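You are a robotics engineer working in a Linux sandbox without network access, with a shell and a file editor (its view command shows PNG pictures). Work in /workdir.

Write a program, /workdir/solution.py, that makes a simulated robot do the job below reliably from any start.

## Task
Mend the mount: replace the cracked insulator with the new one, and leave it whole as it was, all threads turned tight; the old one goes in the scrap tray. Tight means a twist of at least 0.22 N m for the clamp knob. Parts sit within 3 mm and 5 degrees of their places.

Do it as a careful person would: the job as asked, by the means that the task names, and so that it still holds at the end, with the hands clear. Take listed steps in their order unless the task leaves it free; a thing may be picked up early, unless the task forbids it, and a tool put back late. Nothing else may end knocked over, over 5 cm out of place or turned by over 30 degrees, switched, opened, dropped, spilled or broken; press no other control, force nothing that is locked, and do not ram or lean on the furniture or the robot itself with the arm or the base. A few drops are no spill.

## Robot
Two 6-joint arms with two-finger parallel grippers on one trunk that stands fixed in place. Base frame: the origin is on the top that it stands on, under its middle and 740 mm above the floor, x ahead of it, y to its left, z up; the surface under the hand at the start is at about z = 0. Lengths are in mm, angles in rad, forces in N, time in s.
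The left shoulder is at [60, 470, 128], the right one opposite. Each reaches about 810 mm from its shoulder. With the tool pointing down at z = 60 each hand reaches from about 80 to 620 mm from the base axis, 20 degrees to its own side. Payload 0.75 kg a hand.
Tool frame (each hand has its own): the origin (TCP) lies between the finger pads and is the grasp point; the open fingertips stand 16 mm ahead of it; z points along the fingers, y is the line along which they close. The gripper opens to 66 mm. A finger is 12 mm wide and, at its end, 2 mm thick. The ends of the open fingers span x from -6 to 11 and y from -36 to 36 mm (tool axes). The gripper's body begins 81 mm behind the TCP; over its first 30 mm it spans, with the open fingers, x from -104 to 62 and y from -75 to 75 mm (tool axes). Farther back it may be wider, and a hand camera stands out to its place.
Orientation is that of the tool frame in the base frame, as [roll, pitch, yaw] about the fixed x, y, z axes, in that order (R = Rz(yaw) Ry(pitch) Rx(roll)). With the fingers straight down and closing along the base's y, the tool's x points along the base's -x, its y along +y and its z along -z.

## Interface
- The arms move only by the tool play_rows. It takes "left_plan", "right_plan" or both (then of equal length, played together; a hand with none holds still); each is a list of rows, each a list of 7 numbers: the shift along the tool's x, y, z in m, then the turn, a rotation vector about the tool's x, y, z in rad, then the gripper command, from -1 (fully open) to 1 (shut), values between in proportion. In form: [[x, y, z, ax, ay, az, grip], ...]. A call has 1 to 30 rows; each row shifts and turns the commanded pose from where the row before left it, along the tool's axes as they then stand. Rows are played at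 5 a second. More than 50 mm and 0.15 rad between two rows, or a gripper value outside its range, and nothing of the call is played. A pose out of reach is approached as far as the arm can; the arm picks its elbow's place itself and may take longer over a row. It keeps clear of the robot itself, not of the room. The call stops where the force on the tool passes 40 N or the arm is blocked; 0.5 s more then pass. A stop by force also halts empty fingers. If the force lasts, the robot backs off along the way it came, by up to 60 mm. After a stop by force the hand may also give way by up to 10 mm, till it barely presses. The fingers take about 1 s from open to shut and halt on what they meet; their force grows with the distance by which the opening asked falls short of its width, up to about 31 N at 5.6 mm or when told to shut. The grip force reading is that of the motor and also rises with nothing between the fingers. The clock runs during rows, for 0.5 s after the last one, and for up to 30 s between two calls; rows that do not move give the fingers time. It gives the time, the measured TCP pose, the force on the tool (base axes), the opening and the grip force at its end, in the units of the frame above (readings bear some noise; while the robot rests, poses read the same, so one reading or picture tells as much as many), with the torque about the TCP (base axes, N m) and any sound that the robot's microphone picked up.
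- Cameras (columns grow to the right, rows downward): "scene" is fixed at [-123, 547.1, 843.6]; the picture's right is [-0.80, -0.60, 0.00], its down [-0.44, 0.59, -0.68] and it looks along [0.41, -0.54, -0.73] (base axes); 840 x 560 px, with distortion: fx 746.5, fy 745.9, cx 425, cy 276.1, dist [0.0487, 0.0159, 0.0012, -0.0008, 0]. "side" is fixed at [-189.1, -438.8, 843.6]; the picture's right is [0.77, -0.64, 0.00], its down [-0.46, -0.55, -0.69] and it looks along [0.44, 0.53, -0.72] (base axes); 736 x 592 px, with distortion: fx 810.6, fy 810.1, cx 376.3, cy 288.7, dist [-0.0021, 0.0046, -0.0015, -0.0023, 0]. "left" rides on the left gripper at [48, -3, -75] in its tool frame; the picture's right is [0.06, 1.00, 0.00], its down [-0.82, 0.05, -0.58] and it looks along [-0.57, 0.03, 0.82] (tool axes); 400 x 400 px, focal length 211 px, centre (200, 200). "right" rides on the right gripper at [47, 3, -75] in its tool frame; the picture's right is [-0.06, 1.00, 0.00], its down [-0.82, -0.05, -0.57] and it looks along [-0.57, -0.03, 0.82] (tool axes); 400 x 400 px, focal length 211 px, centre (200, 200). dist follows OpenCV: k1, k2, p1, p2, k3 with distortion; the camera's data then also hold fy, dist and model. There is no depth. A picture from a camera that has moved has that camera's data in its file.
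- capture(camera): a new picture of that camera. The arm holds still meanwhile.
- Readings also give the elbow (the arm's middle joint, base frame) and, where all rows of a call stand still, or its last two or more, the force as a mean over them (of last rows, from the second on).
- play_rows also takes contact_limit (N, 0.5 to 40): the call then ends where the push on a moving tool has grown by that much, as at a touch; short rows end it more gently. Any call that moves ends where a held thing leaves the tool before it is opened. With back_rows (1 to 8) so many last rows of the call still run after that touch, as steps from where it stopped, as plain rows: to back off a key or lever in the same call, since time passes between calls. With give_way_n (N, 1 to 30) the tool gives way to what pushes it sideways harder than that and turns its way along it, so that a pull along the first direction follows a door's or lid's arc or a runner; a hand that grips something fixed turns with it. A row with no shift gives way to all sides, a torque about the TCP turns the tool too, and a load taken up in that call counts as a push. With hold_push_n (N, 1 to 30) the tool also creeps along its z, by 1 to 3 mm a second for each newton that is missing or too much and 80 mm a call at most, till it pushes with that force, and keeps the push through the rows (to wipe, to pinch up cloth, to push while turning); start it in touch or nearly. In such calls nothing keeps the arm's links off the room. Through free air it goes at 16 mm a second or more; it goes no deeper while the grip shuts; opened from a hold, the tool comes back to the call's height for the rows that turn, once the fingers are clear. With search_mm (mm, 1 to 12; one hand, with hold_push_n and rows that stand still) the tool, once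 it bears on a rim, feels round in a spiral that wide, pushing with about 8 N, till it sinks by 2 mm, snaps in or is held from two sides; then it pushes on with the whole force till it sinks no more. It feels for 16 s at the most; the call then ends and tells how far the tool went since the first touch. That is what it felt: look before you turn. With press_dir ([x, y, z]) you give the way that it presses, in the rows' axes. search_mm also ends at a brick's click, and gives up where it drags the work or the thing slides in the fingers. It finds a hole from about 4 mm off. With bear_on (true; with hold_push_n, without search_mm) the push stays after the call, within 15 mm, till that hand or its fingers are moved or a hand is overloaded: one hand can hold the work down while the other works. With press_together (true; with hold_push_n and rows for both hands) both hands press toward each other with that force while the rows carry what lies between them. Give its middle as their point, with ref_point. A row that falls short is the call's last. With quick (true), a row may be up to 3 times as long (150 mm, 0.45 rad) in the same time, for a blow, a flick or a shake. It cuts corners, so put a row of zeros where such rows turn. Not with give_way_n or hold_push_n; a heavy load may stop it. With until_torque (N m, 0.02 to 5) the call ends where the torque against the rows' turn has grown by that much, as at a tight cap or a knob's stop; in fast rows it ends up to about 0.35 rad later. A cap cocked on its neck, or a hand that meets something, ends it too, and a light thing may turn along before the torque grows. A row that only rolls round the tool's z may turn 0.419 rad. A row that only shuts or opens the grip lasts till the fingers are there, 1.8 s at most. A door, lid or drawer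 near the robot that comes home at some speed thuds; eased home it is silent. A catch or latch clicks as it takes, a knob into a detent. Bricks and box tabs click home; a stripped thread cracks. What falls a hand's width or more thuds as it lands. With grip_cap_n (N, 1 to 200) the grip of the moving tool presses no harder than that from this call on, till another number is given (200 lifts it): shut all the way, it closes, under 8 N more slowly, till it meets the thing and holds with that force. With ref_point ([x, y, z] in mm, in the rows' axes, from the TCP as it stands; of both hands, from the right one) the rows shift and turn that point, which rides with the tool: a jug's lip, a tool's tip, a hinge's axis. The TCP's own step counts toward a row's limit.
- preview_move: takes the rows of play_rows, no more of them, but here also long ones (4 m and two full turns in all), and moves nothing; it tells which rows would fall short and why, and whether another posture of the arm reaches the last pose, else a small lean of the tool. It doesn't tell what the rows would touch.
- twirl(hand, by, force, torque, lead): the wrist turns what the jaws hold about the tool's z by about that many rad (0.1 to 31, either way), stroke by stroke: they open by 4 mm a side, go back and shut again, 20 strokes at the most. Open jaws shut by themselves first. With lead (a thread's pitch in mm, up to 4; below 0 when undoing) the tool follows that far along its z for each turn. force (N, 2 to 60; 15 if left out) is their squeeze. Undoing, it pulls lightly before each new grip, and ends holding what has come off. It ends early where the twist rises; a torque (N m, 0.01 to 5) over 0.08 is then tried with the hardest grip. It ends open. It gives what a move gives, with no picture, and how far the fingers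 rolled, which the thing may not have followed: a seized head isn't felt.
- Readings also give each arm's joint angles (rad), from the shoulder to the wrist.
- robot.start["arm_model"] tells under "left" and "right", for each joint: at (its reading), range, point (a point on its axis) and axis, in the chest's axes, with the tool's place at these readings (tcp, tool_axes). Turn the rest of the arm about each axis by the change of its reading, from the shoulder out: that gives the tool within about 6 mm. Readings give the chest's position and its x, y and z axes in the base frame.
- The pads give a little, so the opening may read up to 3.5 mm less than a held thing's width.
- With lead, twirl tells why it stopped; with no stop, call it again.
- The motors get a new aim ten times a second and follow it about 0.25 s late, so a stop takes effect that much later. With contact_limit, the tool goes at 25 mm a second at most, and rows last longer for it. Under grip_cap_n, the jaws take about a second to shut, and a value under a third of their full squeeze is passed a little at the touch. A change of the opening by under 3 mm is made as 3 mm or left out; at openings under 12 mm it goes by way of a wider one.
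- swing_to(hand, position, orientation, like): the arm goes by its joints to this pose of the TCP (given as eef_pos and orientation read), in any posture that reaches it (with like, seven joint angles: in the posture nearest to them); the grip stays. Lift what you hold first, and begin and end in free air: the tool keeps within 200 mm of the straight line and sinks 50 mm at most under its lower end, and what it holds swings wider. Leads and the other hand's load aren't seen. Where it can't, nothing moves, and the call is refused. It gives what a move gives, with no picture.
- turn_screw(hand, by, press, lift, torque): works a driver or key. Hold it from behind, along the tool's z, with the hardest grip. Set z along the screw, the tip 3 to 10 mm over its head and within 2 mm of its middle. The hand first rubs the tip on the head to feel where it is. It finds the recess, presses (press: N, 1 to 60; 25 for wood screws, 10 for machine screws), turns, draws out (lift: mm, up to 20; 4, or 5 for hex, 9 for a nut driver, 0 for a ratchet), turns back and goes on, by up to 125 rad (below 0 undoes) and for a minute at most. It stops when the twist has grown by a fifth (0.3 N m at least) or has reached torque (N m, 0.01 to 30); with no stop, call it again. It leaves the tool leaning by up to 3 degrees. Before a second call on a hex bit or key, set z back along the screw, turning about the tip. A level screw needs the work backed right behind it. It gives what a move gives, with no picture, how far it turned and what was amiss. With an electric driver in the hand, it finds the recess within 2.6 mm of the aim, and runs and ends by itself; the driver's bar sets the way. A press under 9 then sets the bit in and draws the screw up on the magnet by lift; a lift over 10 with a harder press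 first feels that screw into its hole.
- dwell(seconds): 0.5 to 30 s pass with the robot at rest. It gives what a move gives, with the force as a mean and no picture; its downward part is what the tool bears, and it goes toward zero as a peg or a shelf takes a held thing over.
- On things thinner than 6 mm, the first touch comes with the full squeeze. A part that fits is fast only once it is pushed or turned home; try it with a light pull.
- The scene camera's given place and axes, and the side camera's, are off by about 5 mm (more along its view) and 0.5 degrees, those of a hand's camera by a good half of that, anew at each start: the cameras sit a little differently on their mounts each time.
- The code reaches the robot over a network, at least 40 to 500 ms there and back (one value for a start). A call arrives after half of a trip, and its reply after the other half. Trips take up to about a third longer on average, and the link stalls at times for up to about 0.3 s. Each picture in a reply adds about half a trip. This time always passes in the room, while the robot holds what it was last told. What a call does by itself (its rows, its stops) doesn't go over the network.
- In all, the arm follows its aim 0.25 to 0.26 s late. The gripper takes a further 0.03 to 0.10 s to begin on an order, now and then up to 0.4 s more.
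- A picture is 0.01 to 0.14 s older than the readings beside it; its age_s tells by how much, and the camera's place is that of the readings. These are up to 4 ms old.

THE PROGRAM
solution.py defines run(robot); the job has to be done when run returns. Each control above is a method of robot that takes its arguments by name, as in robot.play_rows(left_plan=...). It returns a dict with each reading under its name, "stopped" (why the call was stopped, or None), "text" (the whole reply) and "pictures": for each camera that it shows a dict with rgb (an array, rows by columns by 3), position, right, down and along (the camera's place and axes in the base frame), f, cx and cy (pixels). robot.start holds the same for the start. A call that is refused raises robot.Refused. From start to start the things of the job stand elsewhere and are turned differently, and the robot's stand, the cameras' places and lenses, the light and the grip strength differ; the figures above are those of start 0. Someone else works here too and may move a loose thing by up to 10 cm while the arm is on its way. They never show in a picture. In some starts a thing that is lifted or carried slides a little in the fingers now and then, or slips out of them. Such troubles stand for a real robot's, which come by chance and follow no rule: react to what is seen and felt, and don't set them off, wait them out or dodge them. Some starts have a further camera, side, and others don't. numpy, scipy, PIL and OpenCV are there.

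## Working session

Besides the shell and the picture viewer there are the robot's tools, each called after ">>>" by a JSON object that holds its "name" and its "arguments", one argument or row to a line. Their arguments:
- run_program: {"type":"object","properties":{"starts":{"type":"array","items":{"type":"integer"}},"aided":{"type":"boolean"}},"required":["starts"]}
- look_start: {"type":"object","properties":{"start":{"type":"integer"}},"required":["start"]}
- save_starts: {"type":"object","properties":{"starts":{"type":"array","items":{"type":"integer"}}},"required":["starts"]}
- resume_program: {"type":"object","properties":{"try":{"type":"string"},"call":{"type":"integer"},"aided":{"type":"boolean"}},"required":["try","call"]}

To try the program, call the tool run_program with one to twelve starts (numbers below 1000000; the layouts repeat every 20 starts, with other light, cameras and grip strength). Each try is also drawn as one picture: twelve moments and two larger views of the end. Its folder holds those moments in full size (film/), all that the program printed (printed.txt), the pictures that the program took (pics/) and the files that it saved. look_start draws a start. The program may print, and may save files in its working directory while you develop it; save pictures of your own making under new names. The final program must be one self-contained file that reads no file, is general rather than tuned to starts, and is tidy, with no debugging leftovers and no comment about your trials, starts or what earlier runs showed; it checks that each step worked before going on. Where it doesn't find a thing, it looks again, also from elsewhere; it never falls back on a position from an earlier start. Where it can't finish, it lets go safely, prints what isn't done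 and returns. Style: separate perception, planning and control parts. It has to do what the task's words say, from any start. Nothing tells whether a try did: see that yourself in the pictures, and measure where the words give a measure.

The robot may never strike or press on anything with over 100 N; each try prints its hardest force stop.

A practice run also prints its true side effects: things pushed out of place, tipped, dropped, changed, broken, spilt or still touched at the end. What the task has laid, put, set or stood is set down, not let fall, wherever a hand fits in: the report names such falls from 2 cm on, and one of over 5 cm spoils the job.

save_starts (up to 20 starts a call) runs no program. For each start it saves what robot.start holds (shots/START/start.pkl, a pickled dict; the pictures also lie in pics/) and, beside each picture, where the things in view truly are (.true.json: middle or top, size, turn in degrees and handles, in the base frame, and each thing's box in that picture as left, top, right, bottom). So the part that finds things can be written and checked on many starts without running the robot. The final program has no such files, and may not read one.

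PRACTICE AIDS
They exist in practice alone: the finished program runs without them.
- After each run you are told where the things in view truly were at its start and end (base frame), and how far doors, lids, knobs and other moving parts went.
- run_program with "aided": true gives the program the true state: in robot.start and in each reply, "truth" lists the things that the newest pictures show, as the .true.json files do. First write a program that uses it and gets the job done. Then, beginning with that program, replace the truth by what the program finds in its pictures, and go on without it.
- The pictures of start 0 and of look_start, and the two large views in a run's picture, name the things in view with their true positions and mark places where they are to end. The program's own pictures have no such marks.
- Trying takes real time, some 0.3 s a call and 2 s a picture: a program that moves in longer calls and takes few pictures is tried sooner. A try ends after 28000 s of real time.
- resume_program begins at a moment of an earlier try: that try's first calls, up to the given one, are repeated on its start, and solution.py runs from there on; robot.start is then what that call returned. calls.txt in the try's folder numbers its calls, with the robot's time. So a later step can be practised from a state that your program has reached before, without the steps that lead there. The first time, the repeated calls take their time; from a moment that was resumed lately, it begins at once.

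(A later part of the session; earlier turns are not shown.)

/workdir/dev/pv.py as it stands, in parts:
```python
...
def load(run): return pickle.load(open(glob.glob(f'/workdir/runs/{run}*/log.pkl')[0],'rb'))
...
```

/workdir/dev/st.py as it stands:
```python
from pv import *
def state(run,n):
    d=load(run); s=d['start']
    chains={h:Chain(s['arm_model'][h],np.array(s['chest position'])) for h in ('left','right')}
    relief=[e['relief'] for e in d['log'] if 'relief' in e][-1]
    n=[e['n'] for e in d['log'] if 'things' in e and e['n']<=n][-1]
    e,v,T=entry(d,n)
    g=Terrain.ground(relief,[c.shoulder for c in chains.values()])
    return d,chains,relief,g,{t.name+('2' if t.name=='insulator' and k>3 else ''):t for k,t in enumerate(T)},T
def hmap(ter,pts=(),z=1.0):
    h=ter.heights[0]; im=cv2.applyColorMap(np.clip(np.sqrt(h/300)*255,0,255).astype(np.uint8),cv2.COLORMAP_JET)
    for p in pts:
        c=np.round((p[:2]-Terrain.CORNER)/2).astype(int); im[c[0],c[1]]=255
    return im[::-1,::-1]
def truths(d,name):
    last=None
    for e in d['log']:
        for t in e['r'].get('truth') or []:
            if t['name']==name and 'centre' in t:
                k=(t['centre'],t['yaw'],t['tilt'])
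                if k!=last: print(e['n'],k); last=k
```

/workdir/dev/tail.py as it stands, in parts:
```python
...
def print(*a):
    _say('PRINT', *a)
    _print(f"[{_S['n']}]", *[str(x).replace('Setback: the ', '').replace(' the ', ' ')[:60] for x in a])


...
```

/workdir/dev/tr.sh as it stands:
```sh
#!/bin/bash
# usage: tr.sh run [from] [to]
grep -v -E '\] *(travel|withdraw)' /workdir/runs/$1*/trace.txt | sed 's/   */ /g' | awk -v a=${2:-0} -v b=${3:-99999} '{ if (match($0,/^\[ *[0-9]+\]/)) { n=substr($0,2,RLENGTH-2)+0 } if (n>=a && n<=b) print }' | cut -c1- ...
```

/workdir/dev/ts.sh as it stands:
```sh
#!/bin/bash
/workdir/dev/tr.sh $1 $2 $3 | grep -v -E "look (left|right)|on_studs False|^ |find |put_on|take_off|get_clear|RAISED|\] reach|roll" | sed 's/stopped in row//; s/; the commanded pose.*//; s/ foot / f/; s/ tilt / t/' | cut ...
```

>>> {"name": "run_program", "arguments": {
  "starts": [20,21,22,23,24,25,26,27],
  "aided": true
}}

```text
start 20: the program ran to its end; ended at 1185 s after 515 calls; force stops 0; side effects: none; picture: runs/022_start20/film.png
truly, at the start (base frame, mm): insulator middle [173.0, 208.0, 23.0], turned -57.0 degrees; insulator middle [230.0, -5.0, 38.0], turned -90.0 degrees; copper feed bar middle [230.0, 50.0, 64.0], turned -90.0 degrees; electrode holder middle [230.0, 50.0, 79.0], turned -90.0 degrees; clamp knob middle [230.0, 105.0, 94.0], turned -90.0 degrees; clamp knob middle [230.0, -5.0, 94.0], turned -90.0 degrees; cracked insulator middle [230.0, 105.0, 38.0], turned -90.0 degrees; scrap tray top [339.0, -162.0, 4.0], turned -119.0 degrees; leaflet middle [454.0, 168.0, 133.0], turned -90.0 degrees; scrap tray middle [339.0, -162.0, 18.0], turned -119.0 degrees
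truly, at the end (base frame, mm): insulator middle [230.0, 106.0, 38.0], turned -74.0 degrees; insulator middle [230.0, -5.0, 38.0], turned -90.0 degrees; copper feed bar middle [230.0, 49.0, 64.0], turned -90.0 degrees; electrode holder middle [230.0, 50.0, 79.0], turned -90.0 degrees; clamp knob middle [230.0, 105.0, 94.0], turned 25.0 degrees; clamp knob middle [230.0, -5.0, 94.0], turned -112.0 degrees; cracked insulator middle [363.0, -176.0, 27.0], turned 177.0 degrees; scrap tray top [364.0, -175.0, 4.0], turned -130.0 degrees; leaflet middle [454.0, 168.0, 133.0], turned -90.0 degrees; scrap tray middle [364.0, -175.0, 18.0], turned -130.0 degrees
[62] DROP right knob row 4
[63] right knob slipped out of fingers.
[205] DROP cracked insulator row 12
[206] cracked insulator slipped out of fingers.
[232] scrap tray is not where it was.
[282] feed bar is not where it was.
[302] feed bar slipped out of fingers.
[320] DROP feed bar row 11
[321] feed bar slipped out of fingers.
[445] The right knob is tight: wrist read 0.43 N m.
[511] The left knob is tight: wrist read 0.41 N m.
[515] The mount is mended, and cracked insulator is in scrap tray.
[515] calls 515 cpu 126

start 21: the program ran to its end; ended at 956 s after 485 calls; force stops 0; side effects: none; picture: runs/022_start21/film.png
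truly, at the start (base frame, mm): insulator middle [352.0, 257.0, 23.0], turned -142.0 degrees; insulator middle [280.0, 45.0, 38.0], turned -90.0 degrees; copper feed bar middle [280.0, 100.0, 64.0], turned -90.0 degrees; electrode holder middle [280.0, 100.0, 79.0], turned -90.0 degrees; clamp knob middle [280.0, 155.0, 94.0], turned -90.0 degrees; clamp knob middle [280.0, 45.0, 94.0], turned -90.0 degrees; cracked insulator middle [280.0, 155.0, 38.0], turned -90.0 degrees; scrap tray top [133.0, -198.0, 4.0], turned -82.0 degrees; leaflet middle [582.0, 2.0, 133.0], turned -103.0 degrees; scrap tray middle [133.0, -198.0, 18.0], turned -82.0 degrees
truly, at the end (base frame, mm): insulator middle [279.0, 156.0, 38.0], turned -155.0 degrees; insulator middle [280.0, 45.0, 38.0], turned -90.0 degrees; copper feed bar middle [279.0, 100.0, 64.0], turned -90.0 degrees; electrode holder middle [279.0, 101.0, 79.0], turned -90.0 degrees; clamp knob middle [280.0, 155.0, 94.0], turned 30.0 degrees; clamp knob middle [280.0, 45.0, 94.0], turned -14.0 degrees; cracked insulator middle [133.0, -199.0, 27.0], turned 46.0 degrees; scrap tray top [133.0, -198.0, 4.0], turned -82.0 degrees; scrap tray middle [133.0, -198.0, 18.0], turned -82.0 degrees
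[122] DROP holder row 5
[123] holder slipped out of fingers.
[205] DROP new insulator row 0
[206] new insulator slipped out of fingers.
[295] DROP holder row 4
[296] holder slipped out of fingers.
[422] The right knob is tight: wrist read 0.42 N m.
[481] The left knob is tight: wrist read 0.48 N m.
[485] The mount is mended, and cracked insulator is in scrap tray.
[485] calls 485 cpu 143

start 22: the program ran to its end; ended at 472 s after 196 calls; force stops 0; side effects: none; picture: runs/022_start22/film.png
truly, at the start (base frame, mm): insulator middle [258.0, 328.0, 23.0], turned 98.0 degrees; insulator middle [280.0, 45.0, 38.0], turned -90.0 degrees; copper feed bar middle [280.0, 100.0, 64.0], turned -90.0 degrees; electrode holder middle [280.0, 100.0, 79.0], turned -90.0 degrees; clamp knob middle [280.0, 155.0, 94.0], turned -90.0 degrees; clamp knob middle [280.0, 45.0, 94.0], turned -90.0 degrees; cracked insulator middle [280.0, 155.0, 38.0], turned -90.0 degrees; scrap tray top [304.0, -197.0, 4.0], turned -81.0 degrees; scrap tray middle [304.0, -197.0, 18.0], turned -81.0 degrees
truly, at the end (base frame, mm): 
[108] DROP left knob row 8
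[109] left knob slipped out of fingers.
[143] left knob is not where it was.
[182] DROP feed bar row 2
[183] feed bar slipped out of fingers.
[193] Stopped: feed bar lies where fingers cannot get at it. Not d
[196] calls 196 cpu 112

start 23: the program ran to its end; ended at 440 s after 113 calls; force stops 0; side effects: mount knob on the floor; picture: runs/022_start23/film.png
truly, at the start (base frame, mm): insulator middle [136.0, 242.0, 23.0], turned -79.0 degrees; insulator middle [230.0, 95.0, 38.0], turned -90.0 degrees; copper feed bar middle [230.0, 150.0, 64.0], turned -90.0 degrees; electrode holder middle [230.0, 150.0, 79.0], turned -90.0 degrees; clamp knob middle [230.0, 205.0, 94.0], turned -90.0 degrees; clamp knob middle [230.0, 95.0, 94.0], turned -90.0 degrees; cracked insulator middle [230.0, 205.0, 38.0], turned -90.0 degrees; scrap tray top [113.0, -168.0, 4.0], turned -124.0 degrees
truly, at the end (base frame, mm): insulator middle [136.0, 242.0, 23.0], turned -79.0 degrees; insulator middle [230.0, 95.0, 38.0], turned -90.0 degrees; copper feed bar middle [230.0, 150.0, 64.0], turned -90.0 degrees; electrode holder middle [230.0, 150.0, 79.0], turned -90.0 degrees; clamp knob middle [230.0, 205.0, 94.0], turned -90.0 degrees; cracked insulator middle [230.0, 205.0, 38.0], turned -90.0 degrees; scrap tray top [113.0, -168.0, 4.0], turned -124.0 degrees; scrap tray middle [113.0, -168.0, 18.0], turned -124.0 degrees
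[64] DROP right knob row 5
[65] right knob slipped out of fingers.
[110] Stopped: right knob was not found within reach. Not done: ta
[113] calls 113 cpu 261

start 24: the program ran to its end; ended at 1121 s after 550 calls; force stops 38, the hardest at 65 N; side effects: mount knob is still touched; mount holder is still touched; picture: runs/022_start24/film.png
truly, at the start (base frame, mm): insulator middle [339.0, 143.0, 23.0], turned 161.0 degrees; insulator middle [230.0, 95.0, 38.0], turned -90.0 degrees; copper feed bar middle [230.0, 150.0, 64.0], turned -90.0 degrees; electrode holder middle [230.0, 150.0, 79.0], turned -90.0 degrees; clamp knob middle [230.0, 205.0, 94.0], turned -90.0 degrees; clamp knob middle [230.0, 95.0, 94.0], turned -90.0 degrees; cracked insulator middle [230.0, 205.0, 38.0], turned -90.0 degrees; scrap tray top [251.0, -195.0, 4.0], turned -59.0 degrees; leaflet middle [536.0, 87.0, 133.0], turned -97.0 degrees; scrap tray middle [251.0, -195.0, 18.0], turned -59.0 degrees
truly, at the end (base frame, mm): insulator middle [229.0, 205.0, 38.0], turned -108.0 degrees; insulator middle [230.0, 95.0, 38.0], turned -90.0 degrees; copper feed bar middle [229.0, 151.0, 64.0], turned -90.0 degrees; electrode holder middle [229.0, 150.0, 79.0], turned -90.0 degrees; clamp knob middle [61.0, 186.0, 19.0], turned -31.0 degrees; clamp knob middle [230.0, 95.0, 94.0], turned -31.0 degrees; cracked insulator middle [252.0, -197.0, 27.0], turned 15.0 degrees; scrap tray top [252.0, -194.0, 4.0], turned -59.0 degrees; scrap tray middle [252.0, -194.0, 18.0], turned -59.0 degrees; leaflet middle [536.0, 87.0, 133.0], turned -97.0 degrees
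[67] DROP right knob row 3
[68] right knob slipped out of fingers.
[176] DROP left knob row 20
[177] left knob slipped out of fingers.
[257] DROP feed bar row 8
[258] feed bar slipped out of fingers.
[277] left hand was stopped (stopped in row 6 (left hand): force o
[452] left hand was stopped (stopped in row 3 (left hand): force o
[514] left hand was stopped (stopped in row 3 (left hand): force o
[516] left hand was stopped (stopped in row 3 (left hand): force o
[518] left hand was stopped (stopped in row 3 (left hand): force o
[520] left hand was stopped (stopped in row 3 (left hand): force o
[522] left hand was stopped (stopped in row 3 (left hand): force o
[524] left hand was stopped (stopped in row 3 (left hand): force o
[526] left hand was stopped (stopped in row 3 (left hand): force o
[528] left hand was stopped (stopped in row 3 (left hand): force o
[530] left hand was stopped (stopped in row 3 (left hand): force o
[530] Stopped: left hand was stopped (stopped in row 3 (left hand)
[532] left hand was stopped (stopped in row 3 (left hand): force o
[534] left hand was stopped (stopped in row 3 (left hand): force o
[536] left hand was stopped (stopped in row 3 (left hand): force o
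[538] left hand was stopped (stopped in row 3 (left hand): force o
[540] left hand was stopped (stopped in row 3 (left hand): force o
[542] left hand was stopped (stopped in row 3 (left hand): force o
[544] left hand was stopped (stopped in row 3 (left hand): force o
[546] left hand was stopped (stopped in row 3 (left hand): force o
[548] left hand was stopped (stopped in row 3 (left hand): force o
[550] left hand was stopped (stopped in row 3 (left hand): force o
[550] The hands could not be taken clear: left hand was stopped (s
[550] calls 550 cpu 79

start 25: the program ran to its end; ended at 1054 s after 502 calls; force stops 0; side effects: none; picture: runs/022_start25/film.png
truly, at the start (base frame, mm): insulator middle [90.0, 129.0, 23.0], turned -96.0 degrees; insulator middle [230.0, 95.0, 38.0], turned -90.0 degrees; copper feed bar middle [230.0, 150.0, 64.0], turned -90.0 degrees; electrode holder middle [230.0, 150.0, 79.0], turned -90.0 degrees; clamp knob middle [230.0, 205.0, 94.0], turned -90.0 degrees; clamp knob middle [230.0, 95.0, 94.0], turned -90.0 degrees; cracked insulator middle [230.0, 205.0, 38.0], turned -90.0 degrees; scrap tray top [204.0, -194.0, 4.0], turned -59.0 degrees; leaflet middle [451.0, 176.0, 133.0], turned -71.0 degrees; scrap tray middle [204.0, -194.0, 18.0], turned -59.0 degrees
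truly, at the end (base frame, mm): insulator middle [230.0, 206.0, 38.0], turned 151.0 degrees; insulator middle [230.0, 95.0, 38.0], turned -90.0 degrees; copper feed bar middle [230.0, 151.0, 64.0], turned -90.0 degrees; electrode holder middle [230.0, 151.0, 79.0], turned -90.0 degrees; clamp knob middle [230.0, 205.0, 94.0], turned -170.0 degrees; clamp knob middle [230.0, 95.0, 94.0], turned -71.0 degrees; cracked insulator middle [204.0, -193.0, 27.0], turned -29.0 degrees; scrap tray top [204.0, -193.0, 4.0], turned -59.0 degrees; scrap tray middle [204.0, -193.0, 18.0], turned -59.0 degrees; leaflet middle [451.0, 176.0, 133.0], turned -71.0 degrees
[217] DROP new insulator row 10
[218] new insulator slipped out of fingers.
[261] new insulator leaves fingers less room than it seemed.
[437] The right knob is tight: wrist read 0.41 N m.
[498] The left knob is tight: wrist read 0.44 N m.
[502] The mount is mended, and cracked insulator is in scrap tray.
[502] calls 502 cpu 165

start 26: the program ran to its end; ended at 964 s after 452 calls; force stops 0; side effects: none; picture: runs/022_start26/film.png
truly, at the start (base frame, mm): insulator middle [250.0, 192.0, 23.0], turned -78.0 degrees; insulator middle [280.0, -55.0, 38.0], turned -90.0 degrees; copper feed bar middle [280.0, 0.0, 64.0], turned -90.0 degrees; electrode holder middle [280.0, 0.0, 79.0], turned -90.0 degrees; clamp knob middle [280.0, 55.0, 94.0], turned -90.0 degrees; clamp knob middle [280.0, -55.0, 94.0], turned -90.0 degrees; cracked insulator middle [280.0, 55.0, 38.0], turned -90.0 degrees; scrap tray top [332.0, -228.0, 4.0], turned -128.0 degrees; scrap tray middle [332.0, -228.0, 18.0], turned -128.0 degrees; leaflet middle [582.0, -28.0, 133.0], turned -99.0 degrees
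truly, at the end (base frame, mm): insulator middle [281.0, 55.0, 38.0], turned -93.0 degrees; insulator middle [280.0, -55.0, 38.0], turned -90.0 degrees; copper feed bar middle [280.0, -1.0, 64.0], turned -90.0 degrees; electrode holder middle [280.0, -1.0, 79.0], turned -90.0 degrees; clamp knob middle [280.0, 55.0, 94.0], turned 55.0 degrees; clamp knob middle [280.0, -55.0, 94.0], turned -12.0 degrees; cracked insulator middle [332.0, -226.0, 27.0], turned 30.0 degrees; scrap tray top [333.0, -228.0, 4.0], turned -128.0 degrees; scrap tray middle [333.0, -228.0, 18.0], turned -128.0 degrees
[139] DROP holder row 8
[140] holder slipped out of fingers.
[389] The right knob is tight: wrist read 0.45 N m.
[448] The left knob is tight: wrist read 0.40 N m.
[452] The mount is mended, and cracked insulator is in scrap tray.
[452] calls 452 cpu 129

start 27: the program ran to its end; ended at 1098 s after 549 calls; force stops 0; side effects: none; picture: runs/022_start27/film.png
truly, at the start (base frame, mm): insulator middle [154.0, 145.0, 23.0], turned -41.0 degrees; insulator middle [230.0, -5.0, 38.0], turned -90.0 degrees; copper feed bar middle [230.0, 50.0, 64.0], turned -90.0 degrees; electrode holder middle [230.0, 50.0, 79.0], turned -90.0 degrees; clamp knob middle [230.0, 105.0, 94.0], turned -90.0 degrees; clamp knob middle [230.0, -5.0, 94.0], turned -90.0 degrees; cracked insulator middle [230.0, 105.0, 38.0], turned -90.0 degrees; scrap tray top [129.0, -157.0, 4.0], turned -68.0 degrees; leaflet middle [542.0, -23.0, 133.0], turned -88.0 degrees; scrap tray middle [129.0, -157.0, 18.0], turned -68.0 degrees
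truly, at the end (base frame, mm): insulator middle [230.0, 105.0, 38.0], turned -86.0 degrees; insulator middle [230.0, -5.0, 38.0], turned -90.0 degrees; copper feed bar middle [231.0, 49.0, 64.0], turned -90.0 degrees; electrode holder middle [230.0, 49.0, 79.0], turned -90.0 degrees; clamp knob middle [230.0, 105.0, 94.0], turned -14.0 degrees; clamp knob middle [230.0, -5.0, 94.0], turned -168.0 degrees; cracked insulator middle [128.0, -158.0, 27.0], turned 75.0 degrees; scrap tray top [128.0, -158.0, 4.0], turned -68.0 degrees; scrap tray middle [128.0, -158.0, 18.0], turned -68.0 degrees
[129] DROP holder row 8
[130] holder slipped out of fingers.
[290] DROP right knob row 30
[292] right knob slipped out of fingers.
[369] DROP right knob row 0
[370] right knob slipped out of fingers.
[481] The right knob is tight: wrist read 0.42 N m.
[543] The left knob is tight: wrist read 0.50 N m.
[549] The mount is mended, and cracked insulator is in scrap tray.
[549] calls 549 cpu 125
```

```bash
cd /workdir && sed -n '/^\[25[0-9]\]/,/^\[28[2-9]\]/p' runs/022_start24/trace.txt | sed 's/   */ /g' | cut -c1-220 | head -50; echo ......; awk '{ if (match($0,/^\[ *[0-9]+\]/)) { n=substr($0,2,RLENGTH-2)+0 } if ((n>=444 && n<=458)||(n>=503&&n<=518)) print }' runs/022_start24/trace.txt | sed 's/   */ /g' | cut -c1-260
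```

```text
[252] look left (236.3 148.7 79.6 yaw -90 lean 179.9) mount 1.00/199 d -0.3 -0.1 -0.1 | -0.0 -0.1 -0.0
[257] look left (235.1 149.4 118.3 yaw -90 lean 179.3) mount 0.99/105 d 0.5 0.3 0.5 | -0.1 -0.1 0.0
 bar 1.00/205 d 0.0 -0.6 0.8 | -0.1 -0.2 0.1 grasp -0.9 0.0 16.4 at (235.2 148.7 101.8 yaw -0 lean 0.5) TRUE 235.0 148.9 foot 100.0 tilt 1 yaw -90.0
[257] park left
[257] travel left (50.4 220.7 86.4 yaw -120 lean 179.7)
[257] PRINT DROP feed bar row 8
[258] RAISED Setback the feed bar slipped out of the fingers
[258] PRINT Setback: the feed bar slipped out of the fingers.
[258] get_clear
[261] take_off feed bar
[261] find feed bar
[261] travel left (53.7 312.1 200.0 yaw -92 lean 180.0) 10 10
[263] look left (51.6 313.8 201.0 yaw -93 lean 179.6) mount 1.00/64 d 0.3 -1.2 0.7 | -0.0 -0.1 -0.1
[263] on_studs False bar 0.00/0 d 0.0 0.0 0.0 | 0.0 0.0 0.0 (50.2 222.1 107.6 yaw -30 lean 0.8) TRUE 80.1 198.1 foot 0.0 tilt 0 yaw -112.0
[263] spot feed bar True (80.1 195.9 0.0 yaw -22 lean 0.0) TRUE 80.1 198.1 foot 0.0 tilt 0 yaw -112.0
[263] travel left (71.8 307.6 160.0 yaw -86 lean 180.0) 10 10
[265] look left (71.3 307.8 159.5 yaw -86 lean 179.6) mount 1.00/62 d 0.4 -0.1 0.0 | 0.1 -0.0 -0.0
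[265] travel left (-28.5 168.4 160.0 yaw 14 lean 180.0) 10 10
[267] look left (-27.0 169.0 156.3 yaw 14 lean 179.2) mount 0.92/92 d 0.1 0.5 -1.1 | 0.0 0.3 0.0
[267] EXAMINE feed bar True (79.3 197.5 1.6 yaw -21 lean 6.0) middle [79.7 197.4 5.6] TRUE 80.1 198.1 foot 0.0 tilt 0 yaw -112.0
[267] GRIP None
[267] pick left feed bar
[267] travel left (81.0 196.9 56.2 yaw -111 lean 174.0)
[270] look left (80.4 197.0 57.0 yaw -111 lean 174.0) NO mount 1.00/13 d -0.1 0.1 -0.1 | -0.0 0.0 0.1
[270] confirm True bar 1.00/178 d -1.1 0.2 -1.5 | -0.2 -1.9 -0.4 (78.2 198.2 0.2 yaw -22 lean 4.1) TRUE 80.1 198.1 foot 0.0 tilt 0 yaw -112.0
[276] reach (79.4 197.8 37.2 yaw -112 lean 175.9) n=6 e 1.5 -2.2 3.8 | -0.9 -0.1 0.1 F 8 -1 35 w 66.1
[277] !! stopped in row 6 (left hand): the force on the tool changed by as much as was asked; the commanded pose now lies on the row's line, as far along as the tool got | None | []
[277] RAISED Setback the left hand was stopped (stopped in row 6 (left hand): the force on the tool changed by as much as was asked; the commanded pose now lies on the row's line, as far along as the tool got)
[277] PRINT Setback: the left hand was stopped (stopped in row 6 (left hand): the force on the tool changed by as much as was asked; the commanded pose now lies on the row's line, as far along as the tool got).
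[277] get_clear
[281] take_off feed bar
[281] GRIP None
[281] pick left feed bar
[281] travel left (79.4 197.8 54.6 yaw -112 lean 175.9)
[284] look left (79.3 198.0 54.4 yaw -112 lean 176.0) NO mount 1.00/15 d -0.1 -0.0 -0.1 | 0.0 0.0 -0.0
......
[445] look left (235.9 148.7 138.6 yaw -90 lean 179.3) mount 0.97/168 d -0.1 0.3 -0.0 | -0.1 0.1 0.0
[445] on_studs True holder 0.99/140 d -0.3 -0.1 -0.4 | -0.2 -0.0 0.0 (236.0 147.9 68.0 yaw -0 lean 0.0) TRUE 235.0 147.9 foot 68.0 tilt 0 yaw -90.0
[445] screw_on right knob
[445] start_thread right knob
[445] pick left right knob
[445] travel left (100.6 147.5 69.1 yaw -1 lean 180.0)
[450] look left (98.8 147.3 70.4 yaw -1 lean 179.7) mount 0.89/124 d 1.2 -0.3 -0.6 | 0.1 0.2 -0.0
[450] confirm True knob 0.73/41 d -6.1 -8.9 0.4 | 0.0 -0.1 -0.0 (105.2 137.8 0.4 yaw 59 lean 0.1) TRUE 107.0 138.1 foot 0.0 tilt 0 yaw -154.0
[452] !! stopped in row 3 (left hand): the force on the tool changed by as much as was asked; the commanded pose now lies on the row's line, as far along as the tool got | None | []
[452] RAISED Setback the left hand was stopped (stopped in row 3 (left hand): the force on the tool changed by as much as was asked; the commanded pose now lies on the row's line, as far along as the tool got)
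[452] PRINT Setback: the left hand was stopped (stopped in row 3 (left hand): the force on the tool changed by as much as was asked; the commanded pose now lies on the row's line, as far along as the tool got).
[452] get_clear
[456] screw_on right knob
[456] start_thread right knob
[456] pick left right knob
[456] travel left (105.2 137.7 69.4 yaw -1 lean 179.9)
[505] roll -5.40 (235.0 93.2 106.9 yaw 141 lean 179.7) F -3 -0 -2 T [0.22, -0.1, 0.02] w 35.4
[510] !! stopped in row 27 (left hand): the torque grew by the amount asked; the commanded pose is now the measured one | None | []
[510] roll -5.40 (235.4 93.5 105.9 yaw -132 lean 179.7) F -0 2 0 T [-0.29, 0.03, -0.26] w 35.1
[511] roll -0.06 (235.5 93.4 105.9 yaw -133 lean 179.7) F -1 2 -1 T [-0.1, -0.13, 0.29] w 35.1
[512] roll -0.06 (235.5 93.4 106.0 yaw -136 lean 179.7) F -2 2 1 T [-0.09, -0.17, 0.42] w 35.1
[513] !! stopped in row 3 (left hand): the force on the tool passed its limit at 64 N (the readings are from after the stop); the commanded pose is now the measured one | None | ['stops so far: 1, the hardest at 64 N']
[514] !! stopped in row 3 (left hand): the force on the tool passed its limit at 46 N (the readings are from after the stop); the commanded pose is now the measured one | None | ['stops so far: 2, the hardest at 64 N']
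[514] RAISED Setback the left hand was stopped (stopped in row 3 (left hand): the force on the tool passed its limit at 46 N (the readings are from after the stop); the commanded pose is now the measured one)
[514] PRINT Setback: the left hand was stopped (stopped in row 3 (left hand): the force on the tool passed its limit at 46 N (the readings are from after the stop); the commanded pose is now the measured one).
[514] get_clear
[515] !! stopped in row 3 (left hand): the force on the tool passed its limit at 48 N (the readings are from after the stop); the commanded pose is now the measured one | None | ['stops so far: 3, the hardest at 64 N']
[516] !! stopped in row 3 (left hand): the force on the tool passed its limit at 48 N (the readings are from after the stop); the commanded pose is now the measured one | None | ['stops so far: 4, the hardest at 64 N']
[516] RAISED Setback the left hand was stopped (stopped in row 3 (left hand): the force on the tool passed its limit at 48 N (the readings are from after the stop); the commanded pose is now the measured one)
[516] PRINT Setback: the left hand was stopped (stopped in row 3 (left hand): the force on the tool passed its limit at 48 N (the readings are from after the stop); the commanded pose is now the measured one).
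[516] get_clear
[517] !! stopped in row 3 (left hand): the force on the tool passed its limit at 61 N (the readings are from after the stop); the commanded pose is now the measured one | None | ['stops so far: 5, the hardest at 64 N']
[518] !! stopped in row 3 (left hand): the force on the tool passed its limit at 45 N (the readings are from after the stop); the commanded pose is now the measured one | None | ['stops so far: 6, the hardest at 64 N']
[518] RAISED Setback the left hand was stopped (stopped in row 3 (left hand): the force on the tool passed its limit at 45 N (the readings are from after the stop); the commanded pose is now the measured one)
[518] PRINT Setback: the left hand was stopped (stopped in row 3 (left hand): the force on the tool passed its limit at 45 N (the readings are from after the stop); the commanded pose is now the measured one).
[518] get_clear
```

View /workdir/runs/022_start24/film.png

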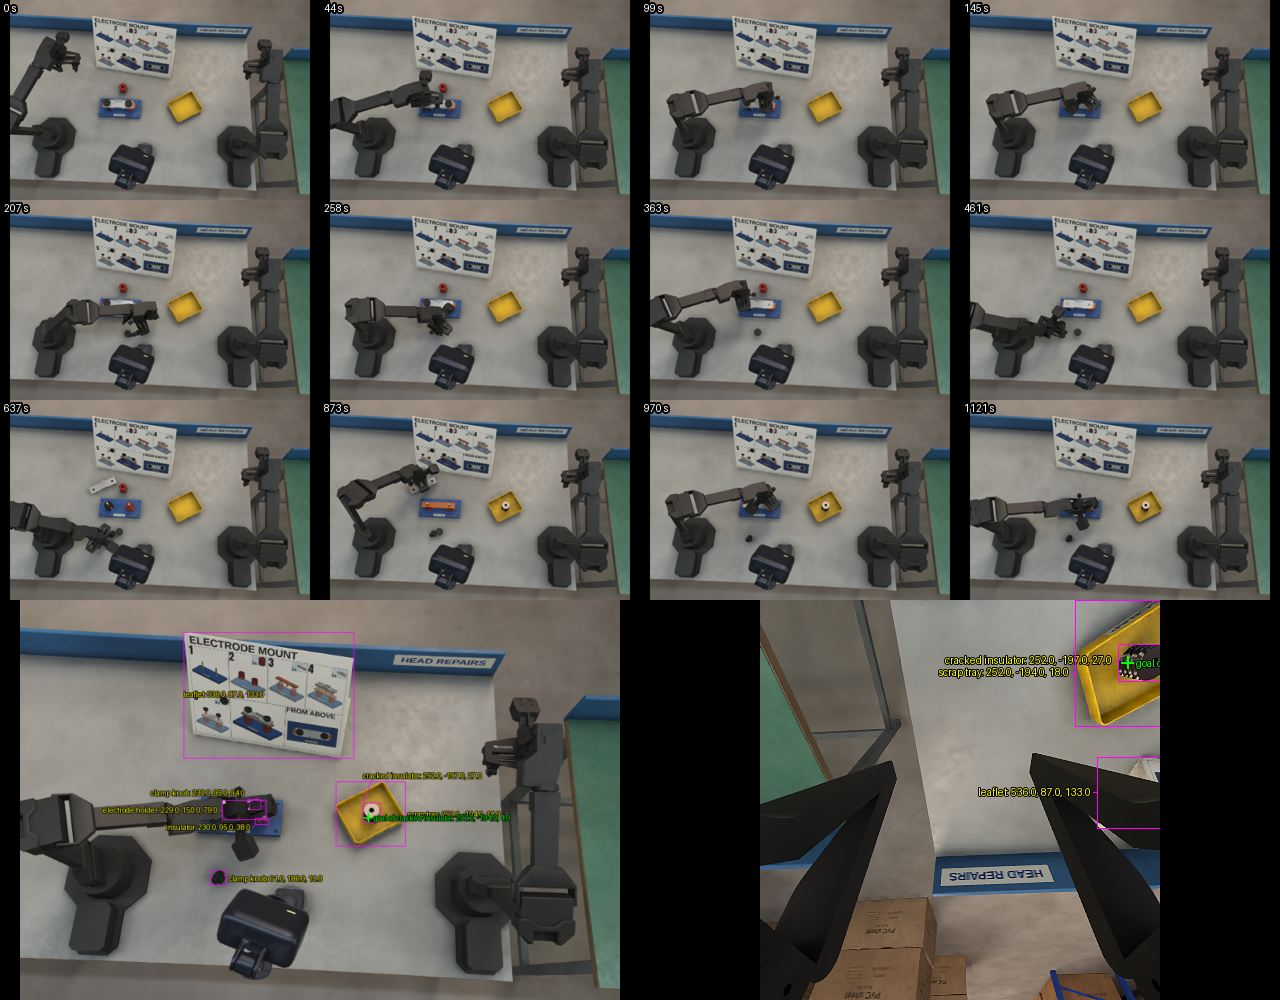

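```bash
cd /workdir/dev && python - <<'E'
from pv import *
d=load('022_start24')
for e in d['log']:
    if e['n'] in list(range(508,520))+[549,550,276,277,451,452] and e['kind']!='capture':
        r=e['r']; k=e['kw']; P=np.array(k['left_plan'])
        print(e['n'],len(P),'sum',(P[:,:6].sum(0)*(1e3,1e3,1e3,57,57,57)).round(1),'g',P[0,6].round(2),'pos',r['left_eef_pos'],r['left_orientation'],'F',r['left_wrist_force'],'w',r['left_width'],'gf',r['left_grip_force'],r['left_joint angles'], r['time'])
print([e['r']['text'] for e in d['log'] if e['n']==513][0])
E
python pv.py z=1.05 022_start24 270 284 450 
```

```text
276 2 sum [ 0.3 -0.7  1.5  0.1  0.2 -0.1] g -1.0 pos [67.2, 183.8, 41.3] [-3.117, 0.072, 1.166] F [7.7, -0.7, 35.2] w 66.1 gf 0.6 [1.508, -0.052, 0.0, 2.311, 0.072, 0.833, -0.517] 593.4
277 6 sum [ 1.   0.8 17.6 -0.1  0.   0.3] g -1.0 pos [60.5, 191.6, 19.5] [-3.089, 0.035, 1.178] F [-1.2, -0.4, 7.1] w 65.5 gf 0.2 [1.524, 0.005, 0.0, 2.337, 0.087, 0.794, -0.503] 595.5
451 3 sum [ -6.3 -11.   19.9   0.2   0.2  -0. ] g -1.0 pos [92.3, 127.2, 53.4] [-3.072, 0.019, 3.101] F [0.4, 9.4, 11.8] w 65.8 gf 0.6 [1.484, 0.079, 0.0, 2.094, -0.012, 0.899, 1.449] 919.2
452 7 sum [ 3.1  6.3 29.5 -1.   0.1  0.2] g -1.0 pos [96.9, 124.3, 53.7] [-3.058, 0.037, 3.093] F [2.4, -1.5, 4.8] w 65.5 gf 0.4 [1.478, 0.079, 0.0, 2.094, -0.031, 0.883, 1.445] 920.9
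508 9 sum [-3.1  1.3 12.5 -0.3 -1.3  0.1] g -0.58 pos [224.7, 82.1, 107.4] [-3.102, -0.056, -1.602] F [0.1, 0.6, 3.1] w 52.2 gf 0.0 [1.175, 0.225, 0.0, 1.686, -0.014, 1.162, 2.719] 1056.5
509 4 sum [  2.9  -2.  -11.3   0.5   1.5  -0.1] g 1.0 pos [223.5, 81.9, 107.5] [-3.103, -0.054, -1.604] F [-3.5, 5.4, -3.1] w 35.1 gf 32.9 [1.178, 0.227, 0.0, 1.686, -0.014, 1.164, 2.721] 1058.2
510 30 sum [  0.   -0.    1.1  -0.    0.  256.5] g 1.0 pos [224.1, 82.9, 106.6] [3.082, 0.012, 0.817] F [-0.5, 2.3, 0.3] w 35.1 gf 33.0 [1.176, 0.229, 0.0, 1.684, -0.014, 1.169, -1.145] 1065.4
511 3 sum [ 0.   0.   0.  -0.  -0.   3.4] g 1.0 pos [224.2, 82.9, 106.6] [3.082, 0.012, 0.798] F [-1.2, 1.5, -0.9] w 35.1 gf 32.8 [1.176, 0.229, 0.0, 1.684, -0.014, 1.169, -1.162] 1066.9
512 3 sum [ 0.   0.   0.  -0.   0.   3.4] g 1.0 pos [224.2, 82.9, 106.6] [3.082, 0.01, 0.745] F [-1.6, 2.1, 1.0] w 35.1 gf 33.0 [1.175, 0.229, 0.0, 1.684, -0.012, 1.169, -1.218] 1068.3
513 5 sum [-6.  -9.1 53.4  2.9  1.  -1.9] g -1.0 pos [224.6, 81.2, 99.3] [3.066, 0.019, 0.742] F [-1.7, 3.9, 3.6] w 65.5 gf 0.1 [1.175, 0.232, 0.0, 1.707, -0.01, 1.127, -1.222] 1069.9
514 6 sum [-7.5 -0.5 -1.8  1.4  0.7  0.5] g -1.0 pos [223.4, 80.8, 100.2] [3.049, 0.005, 0.721] F [-1.2, 2.5, 0.3] w 66.1 gf 0.1 [1.185, 0.223, 0.0, 1.716, -0.03, 1.114, -1.223] 1071.2
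515 3 sum [ -5.9 -11.9  52.6   2.9   1.1   0.9] g -1.0 pos [223.3, 80.8, 100.7] [3.038, 0.009, 0.719] F [0.0, 0.9, 1.9] w 66.1 gf 0.1 [1.187, 0.216, 0.0, 1.726, -0.03, 1.1, -1.225] 1072.6
516 6 sum [-7.7 -1.2  2.3  1.4  0.6  0.8] g -1.0 pos [222.8, 80.2, 101.2] [3.029, -0.002, 0.707] F [-0.1, 1.2, 2.4] w 66.1 gf 0.0 [1.194, 0.213, 0.0, 1.73, -0.044, 1.093, -1.225] 1074.0
517 3 sum [ -6.5 -12.9  52.3   2.9   1.    1. ] g -1.0 pos [222.6, 80.2, 101.7] [3.014, 0.004, 0.703] F [-0.6, 1.2, 3.5] w 66.1 gf 0.1 [1.194, 0.204, 0.0, 1.742, -0.044, 1.075, -1.227] 1075.4
518 5 sum [-7.9 -1.3  2.8  1.5  0.5  0.9] g -1.0 pos [221.7, 80.0, 102.0] [3.003, -0.009, 0.69] F [-1.4, 2.8, 0.1] w 66.1 gf 0.0 [1.203, 0.199, 0.0, 1.747, -0.059, 1.068, -1.227] 1076.8
519 3 sum [ -7.1 -14.2  51.6   2.9   0.9   1.1] g -1.0 pos [221.6, 80.0, 102.5] [2.995, -0.005, 0.688] F [-0.2, 0.6, 0.8] w 66.1 gf 0.1 [1.203, 0.192, 0.0, 1.756, -0.059, 1.056, -1.227] 1078.2
549 3 sum [-19.6 -29.   39.3   3.   -1.8   1.8] g -1.0 pos [200.9, 64.0, 118.6] [2.604, -0.154, 0.3] F [-0.8, 2.1, 3.1] w 66.1 gf 0.0 [1.306, 0.007, 0.0, 2.046, -0.283, 0.567, -1.379] 1119.3
550 4 sum [-13.2  -5.7   8.3   1.4  -1.5   1.5] g -1.0 pos [199.9, 64.0, 118.8] [2.597, -0.161, 0.276] F [-0.6, 3.2, 1.1] w 65.8 gf 0.1 [1.306, 0.002, 0.0, 2.056, -0.274, 0.552, -1.412] 1120.7
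time: 1069.9
left_eef_pos: [224.6, 81.2, 99.3]
left_orientation: [3.066, 0.019, 0.742]
left_wrist_force: [-1.7, 3.9, 3.6]
left_torque: [0.24, 0.18, 0.07]
left_width: 65.5
left_grip_force: 0.1
left_joint angles: [1.175, 0.232, 0.0, 1.707, -0.01, 1.127, -1.222]
left_elbow: [108.9, 353.0, 406.0]
right_eef_pos: [268.6, -462.2, 310.7]
right_orientation: [3.117, 0.037, -3.108]
right_wrist_force: [-0.6, 0.4, 0.6]
right_torque: [-0.02, 0.0, -0.05]
right_width: 65.8
right_grip_force: 0.1
right_joint angles: [0.014, -0.478, 0.0, 1.749, 0.026, 1.834, -0.014]
right_elbow: [-25.0, -471.1, 422.0]
left joints allow a turn about the tool's z of: [1.745, -4.189]
chest position: [-0.1, -0.0, 128.0]
chest axes: [[1.0, 0.0, 0.0], [0.0, 1.0, 0.0], [0.0, 0.0, 1.0]]
stops so far: 1, the hardest at 64 N
stopped in row 3 (left hand): the force on the tool passed its limit at 64 N (the readings are from after the stop); the commanded pose is now the measured one
```

```bash
cd /workdir/dev && dev=1; python pv.py z=1.05 022_start24 263 267 270 284 450 459 2>&1 | tail -1; ../dev/ts.sh 022_start24 281 310 200;  ../dev/ts.sh 022_start24 452 470 200; python - <<'E'
from st import *
d=load('022_start24')
last=None
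for e in d['log']:
    k=[(t['centre'],t['tilt']) for t in e['r'].get('truth') or [] if t['name']=='clamp knob' and 'centre' in t]
    if k and k!=last and 225<e['n']<470: print(e['n'],k); last=k
E
```

```text
[281] GRIP None
[281] pick left feed bar
[284] confirm True bar 0.97/178 d -8.0 -0.1 -2.2 | 0.2 -2.5 -2.4 (70.6 201.1 -0.2 yaw -24 lean 1.5) TRUE 72.1 201.2 f0.0 t0 yaw -114.0
[290] confirm True bar 0.96/213 d -0.6 -0.1 0.3 | -0.2 -0.1 -0.1 (70.1 201.2 0.3 yaw -24 lean 0.2) TRUE 72.1 201.2 f0.0 t0 yaw -114.0
[296] park left
[299] set_down left (50.0 220.0 0.0 yaw -31 lean 0.0)
[301] press (51.2 221.8 14.7 yaw -120 lean 179.4) e 1.4 -0.6 2.7 | -0.1 -0.2 -0.0 F -1 2 22 w 29.6
[305] confirm True bar 1.00/179 d 0.4 1.2 0.2 | -0.0 -0.0 -0.0 (52.7 220.2 0.2 yaw -31 lean 0.1) TRUE 54.1 220.2 f0.0 t0 yaw -121.0
[305] scrap cracked insulator scrap tray
[305] pick left cracked insulator
[452] !!  3 (left hand): the force on the tool changed by as much as was asked
[452] PRINT Setback: the left hand was stopped ( 3 (left hand): the force on the tool changed by as much as was asked
[456] screw_on right knob
[456] start_thread right knob
[456] pick left right knob
[459] confirm True knob 0.64/36 d -1.8 -4.1 0.6 | -0.0 0.0 -0.0 (107.7 134.1 0.6 yaw 59 lean 0.0) TRUE 110.0 134.1 f0.0 t0 yaw -156.0
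[464] confirm True knob 0.69/57 d -1.0 0.7 1.3 | -0.2 -0.1 0.0 (106.7 133.6 1.3 yaw 59 lean 0.2) TRUE 110.0 134.1 f0.0 t0 yaw -156.0
226 [([133.0, 246.0, 12.0], 0), ([98.0, 149.0, 12.0], 0)]
258 [([111.0, 181.0, 16.0], 54), ([97.0, 147.0, 12.0], 0)]
269 [([108.0, 182.0, 16.0], 46), ([97.0, 147.0, 12.0], 0)]
271 [([97.0, 182.0, 13.0], 9), ([97.0, 145.0, 12.0], 0)]
272 [([98.0, 181.0, 14.0], 14), ([97.0, 145.0, 12.0], 0)]
273 [([97.0, 182.0, 14.0], 13), ([97.0, 145.0, 12.0], 0)]
274 [([96.0, 182.0, 14.0], 14), ([97.0, 145.0, 12.0], 0)]
275 [([95.0, 182.0, 14.0], 14), ([97.0, 145.0, 12.0], 0)]
276 [([94.0, 182.0, 14.0], 16), ([97.0, 145.0, 12.0], 0)]
277 [([88.0, 183.0, 18.0], 90), ([97.0, 144.0, 12.0], 0)]
278 [([87.0, 183.0, 18.0], 88), ([97.0, 144.0, 12.0], 0)]
279 [([89.0, 184.0, 19.0], 90), ([97.0, 144.0, 12.0], 0)]
285 [([88.0, 182.0, 18.0], 90), ([97.0, 144.0, 12.0], 0)]
286 [([84.0, 180.0, 18.0], 84), ([97.0, 144.0, 12.0], 0)]
287 [([84.0, 179.0, 18.0], 83), ([97.0, 144.0, 12.0], 0)]
288 [([84.0, 179.0, 18.0], 84), ([97.0, 144.0, 12.0], 0)]
289 [([84.0, 178.0, 18.0], 83), ([97.0, 144.0, 12.0], 0)]
291 [([83.0, 176.0, 18.0], 83), ([97.0, 143.0, 12.0], 0)]
292 [([83.0, 176.0, 18.0], 85), ([97.0, 143.0, 12.0], 0)]
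293 [([82.0, 176.0, 18.0], 84), ([97.0, 143.0, 12.0], 0)]
294 [([82.0, 170.0, 18.0], 73), ([101.0, 140.0, 12.0], 0)]
295 [([85.0, 175.0, 19.0], 90), ([101.0, 140.0, 12.0], 0)]
304 [([87.0, 173.0, 19.0], 90), ([101.0, 140.0, 12.0], 0)]
394 [([87.0, 173.0, 18.0], 90), ([101.0, 140.0, 12.0], 0)]
396 [([87.0, 170.0, 18.0], 90), ([101.0, 140.0, 12.0], 0)]
451 [([88.0, 169.0, 18.0], 89), ([102.0, 139.0, 12.0], 0)]
452 [([91.0, 167.0, 18.0], 90), ([104.0, 136.0, 12.0], 0)]
453 [([69.0, 181.0, 19.0], 90), ([104.0, 136.0, 12.0], 0)]
454 [([61.0, 186.0, 19.0], 90), ([104.0, 136.0, 12.0], 0)]
466 [([61.0, 186.0, 19.0], 90), ([104.0, 137.0, 12.0], 1)]
467 [([61.0, 186.0, 19.0], 90), ([104.0, 135.0, 38.0], 1)]
468 [([61.0, 186.0, 19.0], 90), ([104.0, 134.0, 38.0], 1)]
469 [([61.0, 186.0, 19.0], 90), ([104.0, 132.0, 50.0], 1)]
```

View /workdir/v/m.png

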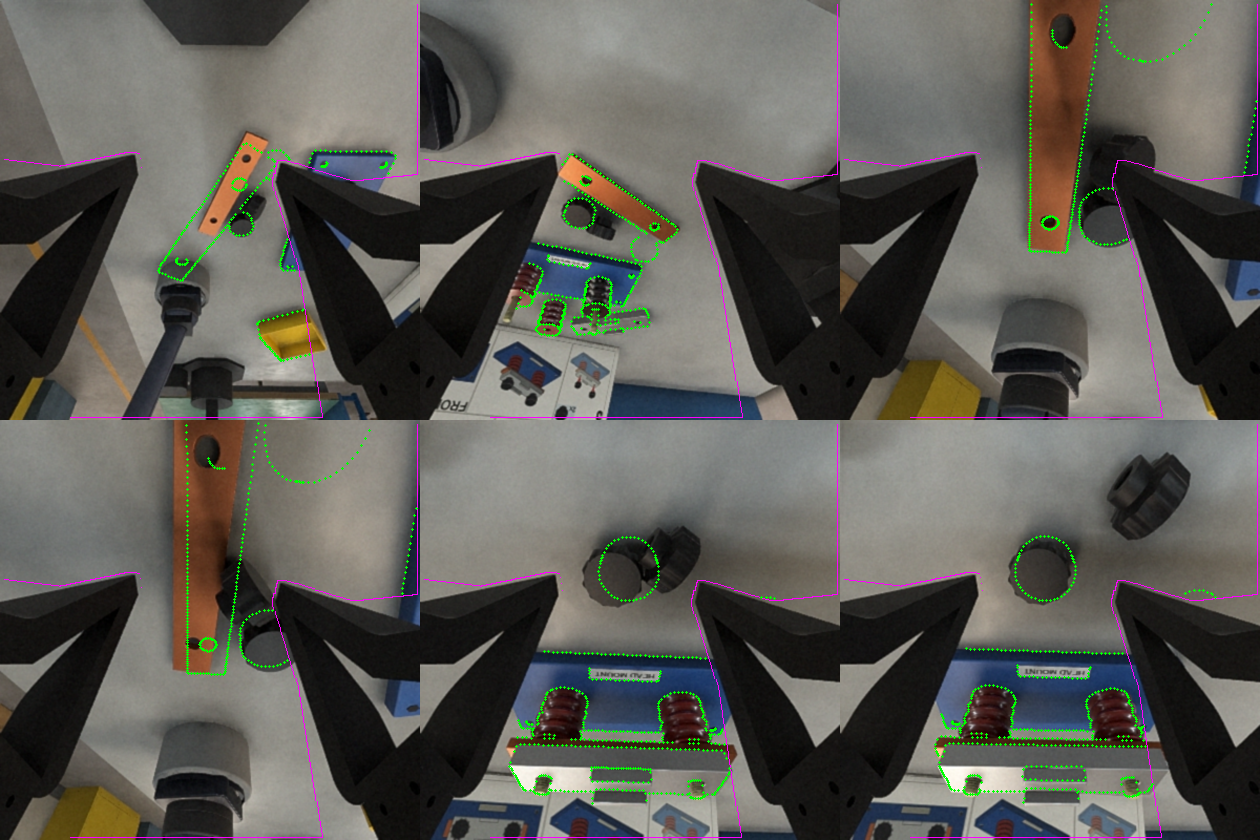

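```bash
cd /workdir/dev && ./ts.sh 022_start22 108 196 200; python - <<'E'
from st import *
import glob
F=[]
for r in sorted(glob.glob('/workdir/runs/02[012]_*')):
    d=pickle.load(open(r+'/log.pkl','rb'))
    for e in d['log']:
        if 'lag' in e:
            s='left' if 'left_plan' in e['kw'] else 'right'
            F.append((np.linalg.norm(e['r'][s+'_wrist_force']),r[-12:],e['n'],e['r'][s+'_wrist_force'],e['r'][s+'_eef_pos']))
F.sort(reverse=True); print(len(F),np.percentile([f[0] for f in F],[50,90,99,99.9]))
for f in F[:14]: print(f)
E
python pv.py z=1.05 022_start22 188 191 193 2>&1 | tail -1
```

```text
[108] park left
[108] PRINT DROP left knob row 8
[109] PRINT Setback: the left knob slipped out of the fingers.
[114] spot left knob True (187.1 151.9 44.4 yaw 155 lean 157.0) TRUE 181.4 137.5 f0.0 t0 yaw -134.0
[118] EXAMINE left knob True (163.7 128.0 44.4 yaw -61 lean 147.0) middle [169.4 131.2 34.3] TRUE 181.4 137.5 f0.0 t0 yaw -134.0
[118] pick left left knob
[118] GRIP (66.0, '(174.4 134.0 45.7 yaw 29 lean 153.0)')
[120] confirm True knob 0.69/38 d -0.5 6.4 6.5 | 0.4 1.9 -5.8 (171.7 132.0 42.4 yaw -54 lean 147.4) TRUE 181.4 137.5 f0.0 t0 yaw -134.0
[123] confirm True knob 0.57/33 d -0.7 -2.6 4.6 | 0.5 3.0 -6.9 (172.4 131.5 37.2 yaw -49 lean 148.0) TRUE 181.4 137.5 f0.0 t0 yaw -134.0
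[132] park left
[135] set_down left (123.6 166.1 17.5 yaw -30 lean 90.0)
[137] press (125.9 165.0 28.5 yaw -30 lean 150.2) e 0.5 -2.1 4.1 | -0.7 -0.0 0.1 F -3 1 14 w 35.5
[141] confirm True knob 0.82/32 d 3.4 0.5 0.2 | -0.1 4.0 0.0 (126.1 166.6 18.0 yaw 64 lean 89.9) TRUE 147.7 156.0 f-11.0 t51 yaw 173.0
[141] pick left left knob
[141] GRIP (66.0, '(139.8 159.8 30.3 yaw -26 lean 165.1)')
[143] confirm False knob 0.54/26 d -1.3 0.4 1.4 | -0.0 3.7 0.0 (126.1 166.6 18.0 yaw 64 lean 89.9) TRUE 147.7 156.0 f-11.0 t51 yaw 173.0
[143] PRINT Setback: the left knob is not where it was.
[148] spot left knob True (154.6 151.9 7.9 yaw 59 lean 52.1) TRUE 147.7 156.0 f-11.0 t51 yaw 173.0
[152] EXAMINE left knob True (143.4 158.0 0.0 yaw 0 lean 0.0) middle [143.4 158.0 12.0] TRUE 147.7 156.0 f-11.0 t51 yaw 173.0
[152] pick left holder
[162] park left
[166] set_down left (398.0 148.0 0.0 yaw -180 lean 0.0)
[168] press (398.0 147.0 16.3 yaw 90 lean 179.5) e 0.5 -0.2 2.5 | -0.0 -0.3 0.2 F 1 -2 12 w 41.6
[172] confirm True holder 1.00/174 d -0.3 0.5 -0.3 | -0.5 0.1 0.2 (398.9 147.3 -0.3 yaw -179 lean 0.5) TRUE 397.5 145.2 f0.0 t0 yaw 92.0
[172] pick left feed bar
[182] park left
[182] PRINT DROP feed bar row 2
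[183] PRINT Setback: the feed bar slipped out of the fingers.
[187] spot feed bar False (242.5 166.6 119.3 yaw 41 lean 0.7) TRUE 279.7 95.0 f99.0 t1 yaw -90.0
[189] spot feed bar True (117.2 56.1 0.0 yaw -21 lean 0.0) TRUE 279.7 95.0 f99.0 t1 yaw -90.0
[193] EXAMINE feed bar True (140.7 120.4 1.7 yaw -21 lean 17.5) middle [141.8 119.9 5.5] TRUE 279.7 95.0 f99.0 t1 yaw -90.0
[193] GRIP None
[193] GRIP None
[193] pick left feed bar
[193] GRIP None
[193] make_room left feed bar
[193] GRIP None
[193] GRIP None
[193] GRIP None
[193] GRIP None
[193] shove left feed bar
[193] PRINT Stopped: the feed bar lies where the fingers cannot get at it. Not done: take off the feed bar; scrap the cracked insulator; put on the new insulator; see that the sound insulator is still
[193] give_up
[196] PRINT calls 196 cpu 112
3254 [ 6.32257798 12.02405834 19.20421833 27.97739047]
(np.float64(36.03914538387391), '/022_start24', 276, [7.7, -0.7, 35.2], [67.2, 183.8, 41.3])
(np.float64(35.45969543016409), '/022_start24', 275, [7.1, 1.7, 34.7], [67.6, 183.7, 41.4])
(np.float64(32.07272984951546), '/022_start24', 274, [6.8, -3.9, 31.1], [68.6, 183.4, 41.3])
(np.float64(28.037653254150925), '/022_start24', 272, [7.5, -2.5, 26.9], [70.2, 182.5, 41.7])
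(np.float64(27.79946042641835), '/022_start24', 273, [6.6, 0.5, 27.0], [69.4, 183.4, 41.5])
(np.float64(25.219238687954082), '/020_start19', 246, [-2.4, 3.9, 24.8], [105.7, -137.1, 27.3])
(np.float64(23.731413780051113), '/020_start19', 245, [-3.1, 5.4, 22.9], [105.1, -136.6, 28.1])
(np.float64(23.550371546962907), '/020_start19', 243, [-4.7, 6.3, 22.2], [105.7, -135.1, 28.2])
(np.float64(22.758954281776656), '/020_start10', 174, [-4.9, -21.4, -6.0], [171.2, 67.3, 129.7])
(np.float64(22.683253734859115), '/022_start22', 126, [1.1, 3.4, 22.4], [182.7, 140.5, 39.7])
(np.float64(22.539077177204927), '/022_start21', 175, [4.2, 22.1, 1.4], [179.2, 69.3, 81.5])
(np.float64(22.179720467129428), '/022_start23', 88, [-1.3, 19.6, -10.3], [93.7, -9.9, 243.8])
(np.float64(21.816965875208222), '/020_start19', 244, [-2.6, 4.9, 21.1], [106.4, -135.7, 28.3])
(np.float64(21.54483696851754), '/022_start22', 125, [0.7, 1.2, 21.5], [182.7, 139.0, 39.7])
IndexError: list index out of range
```

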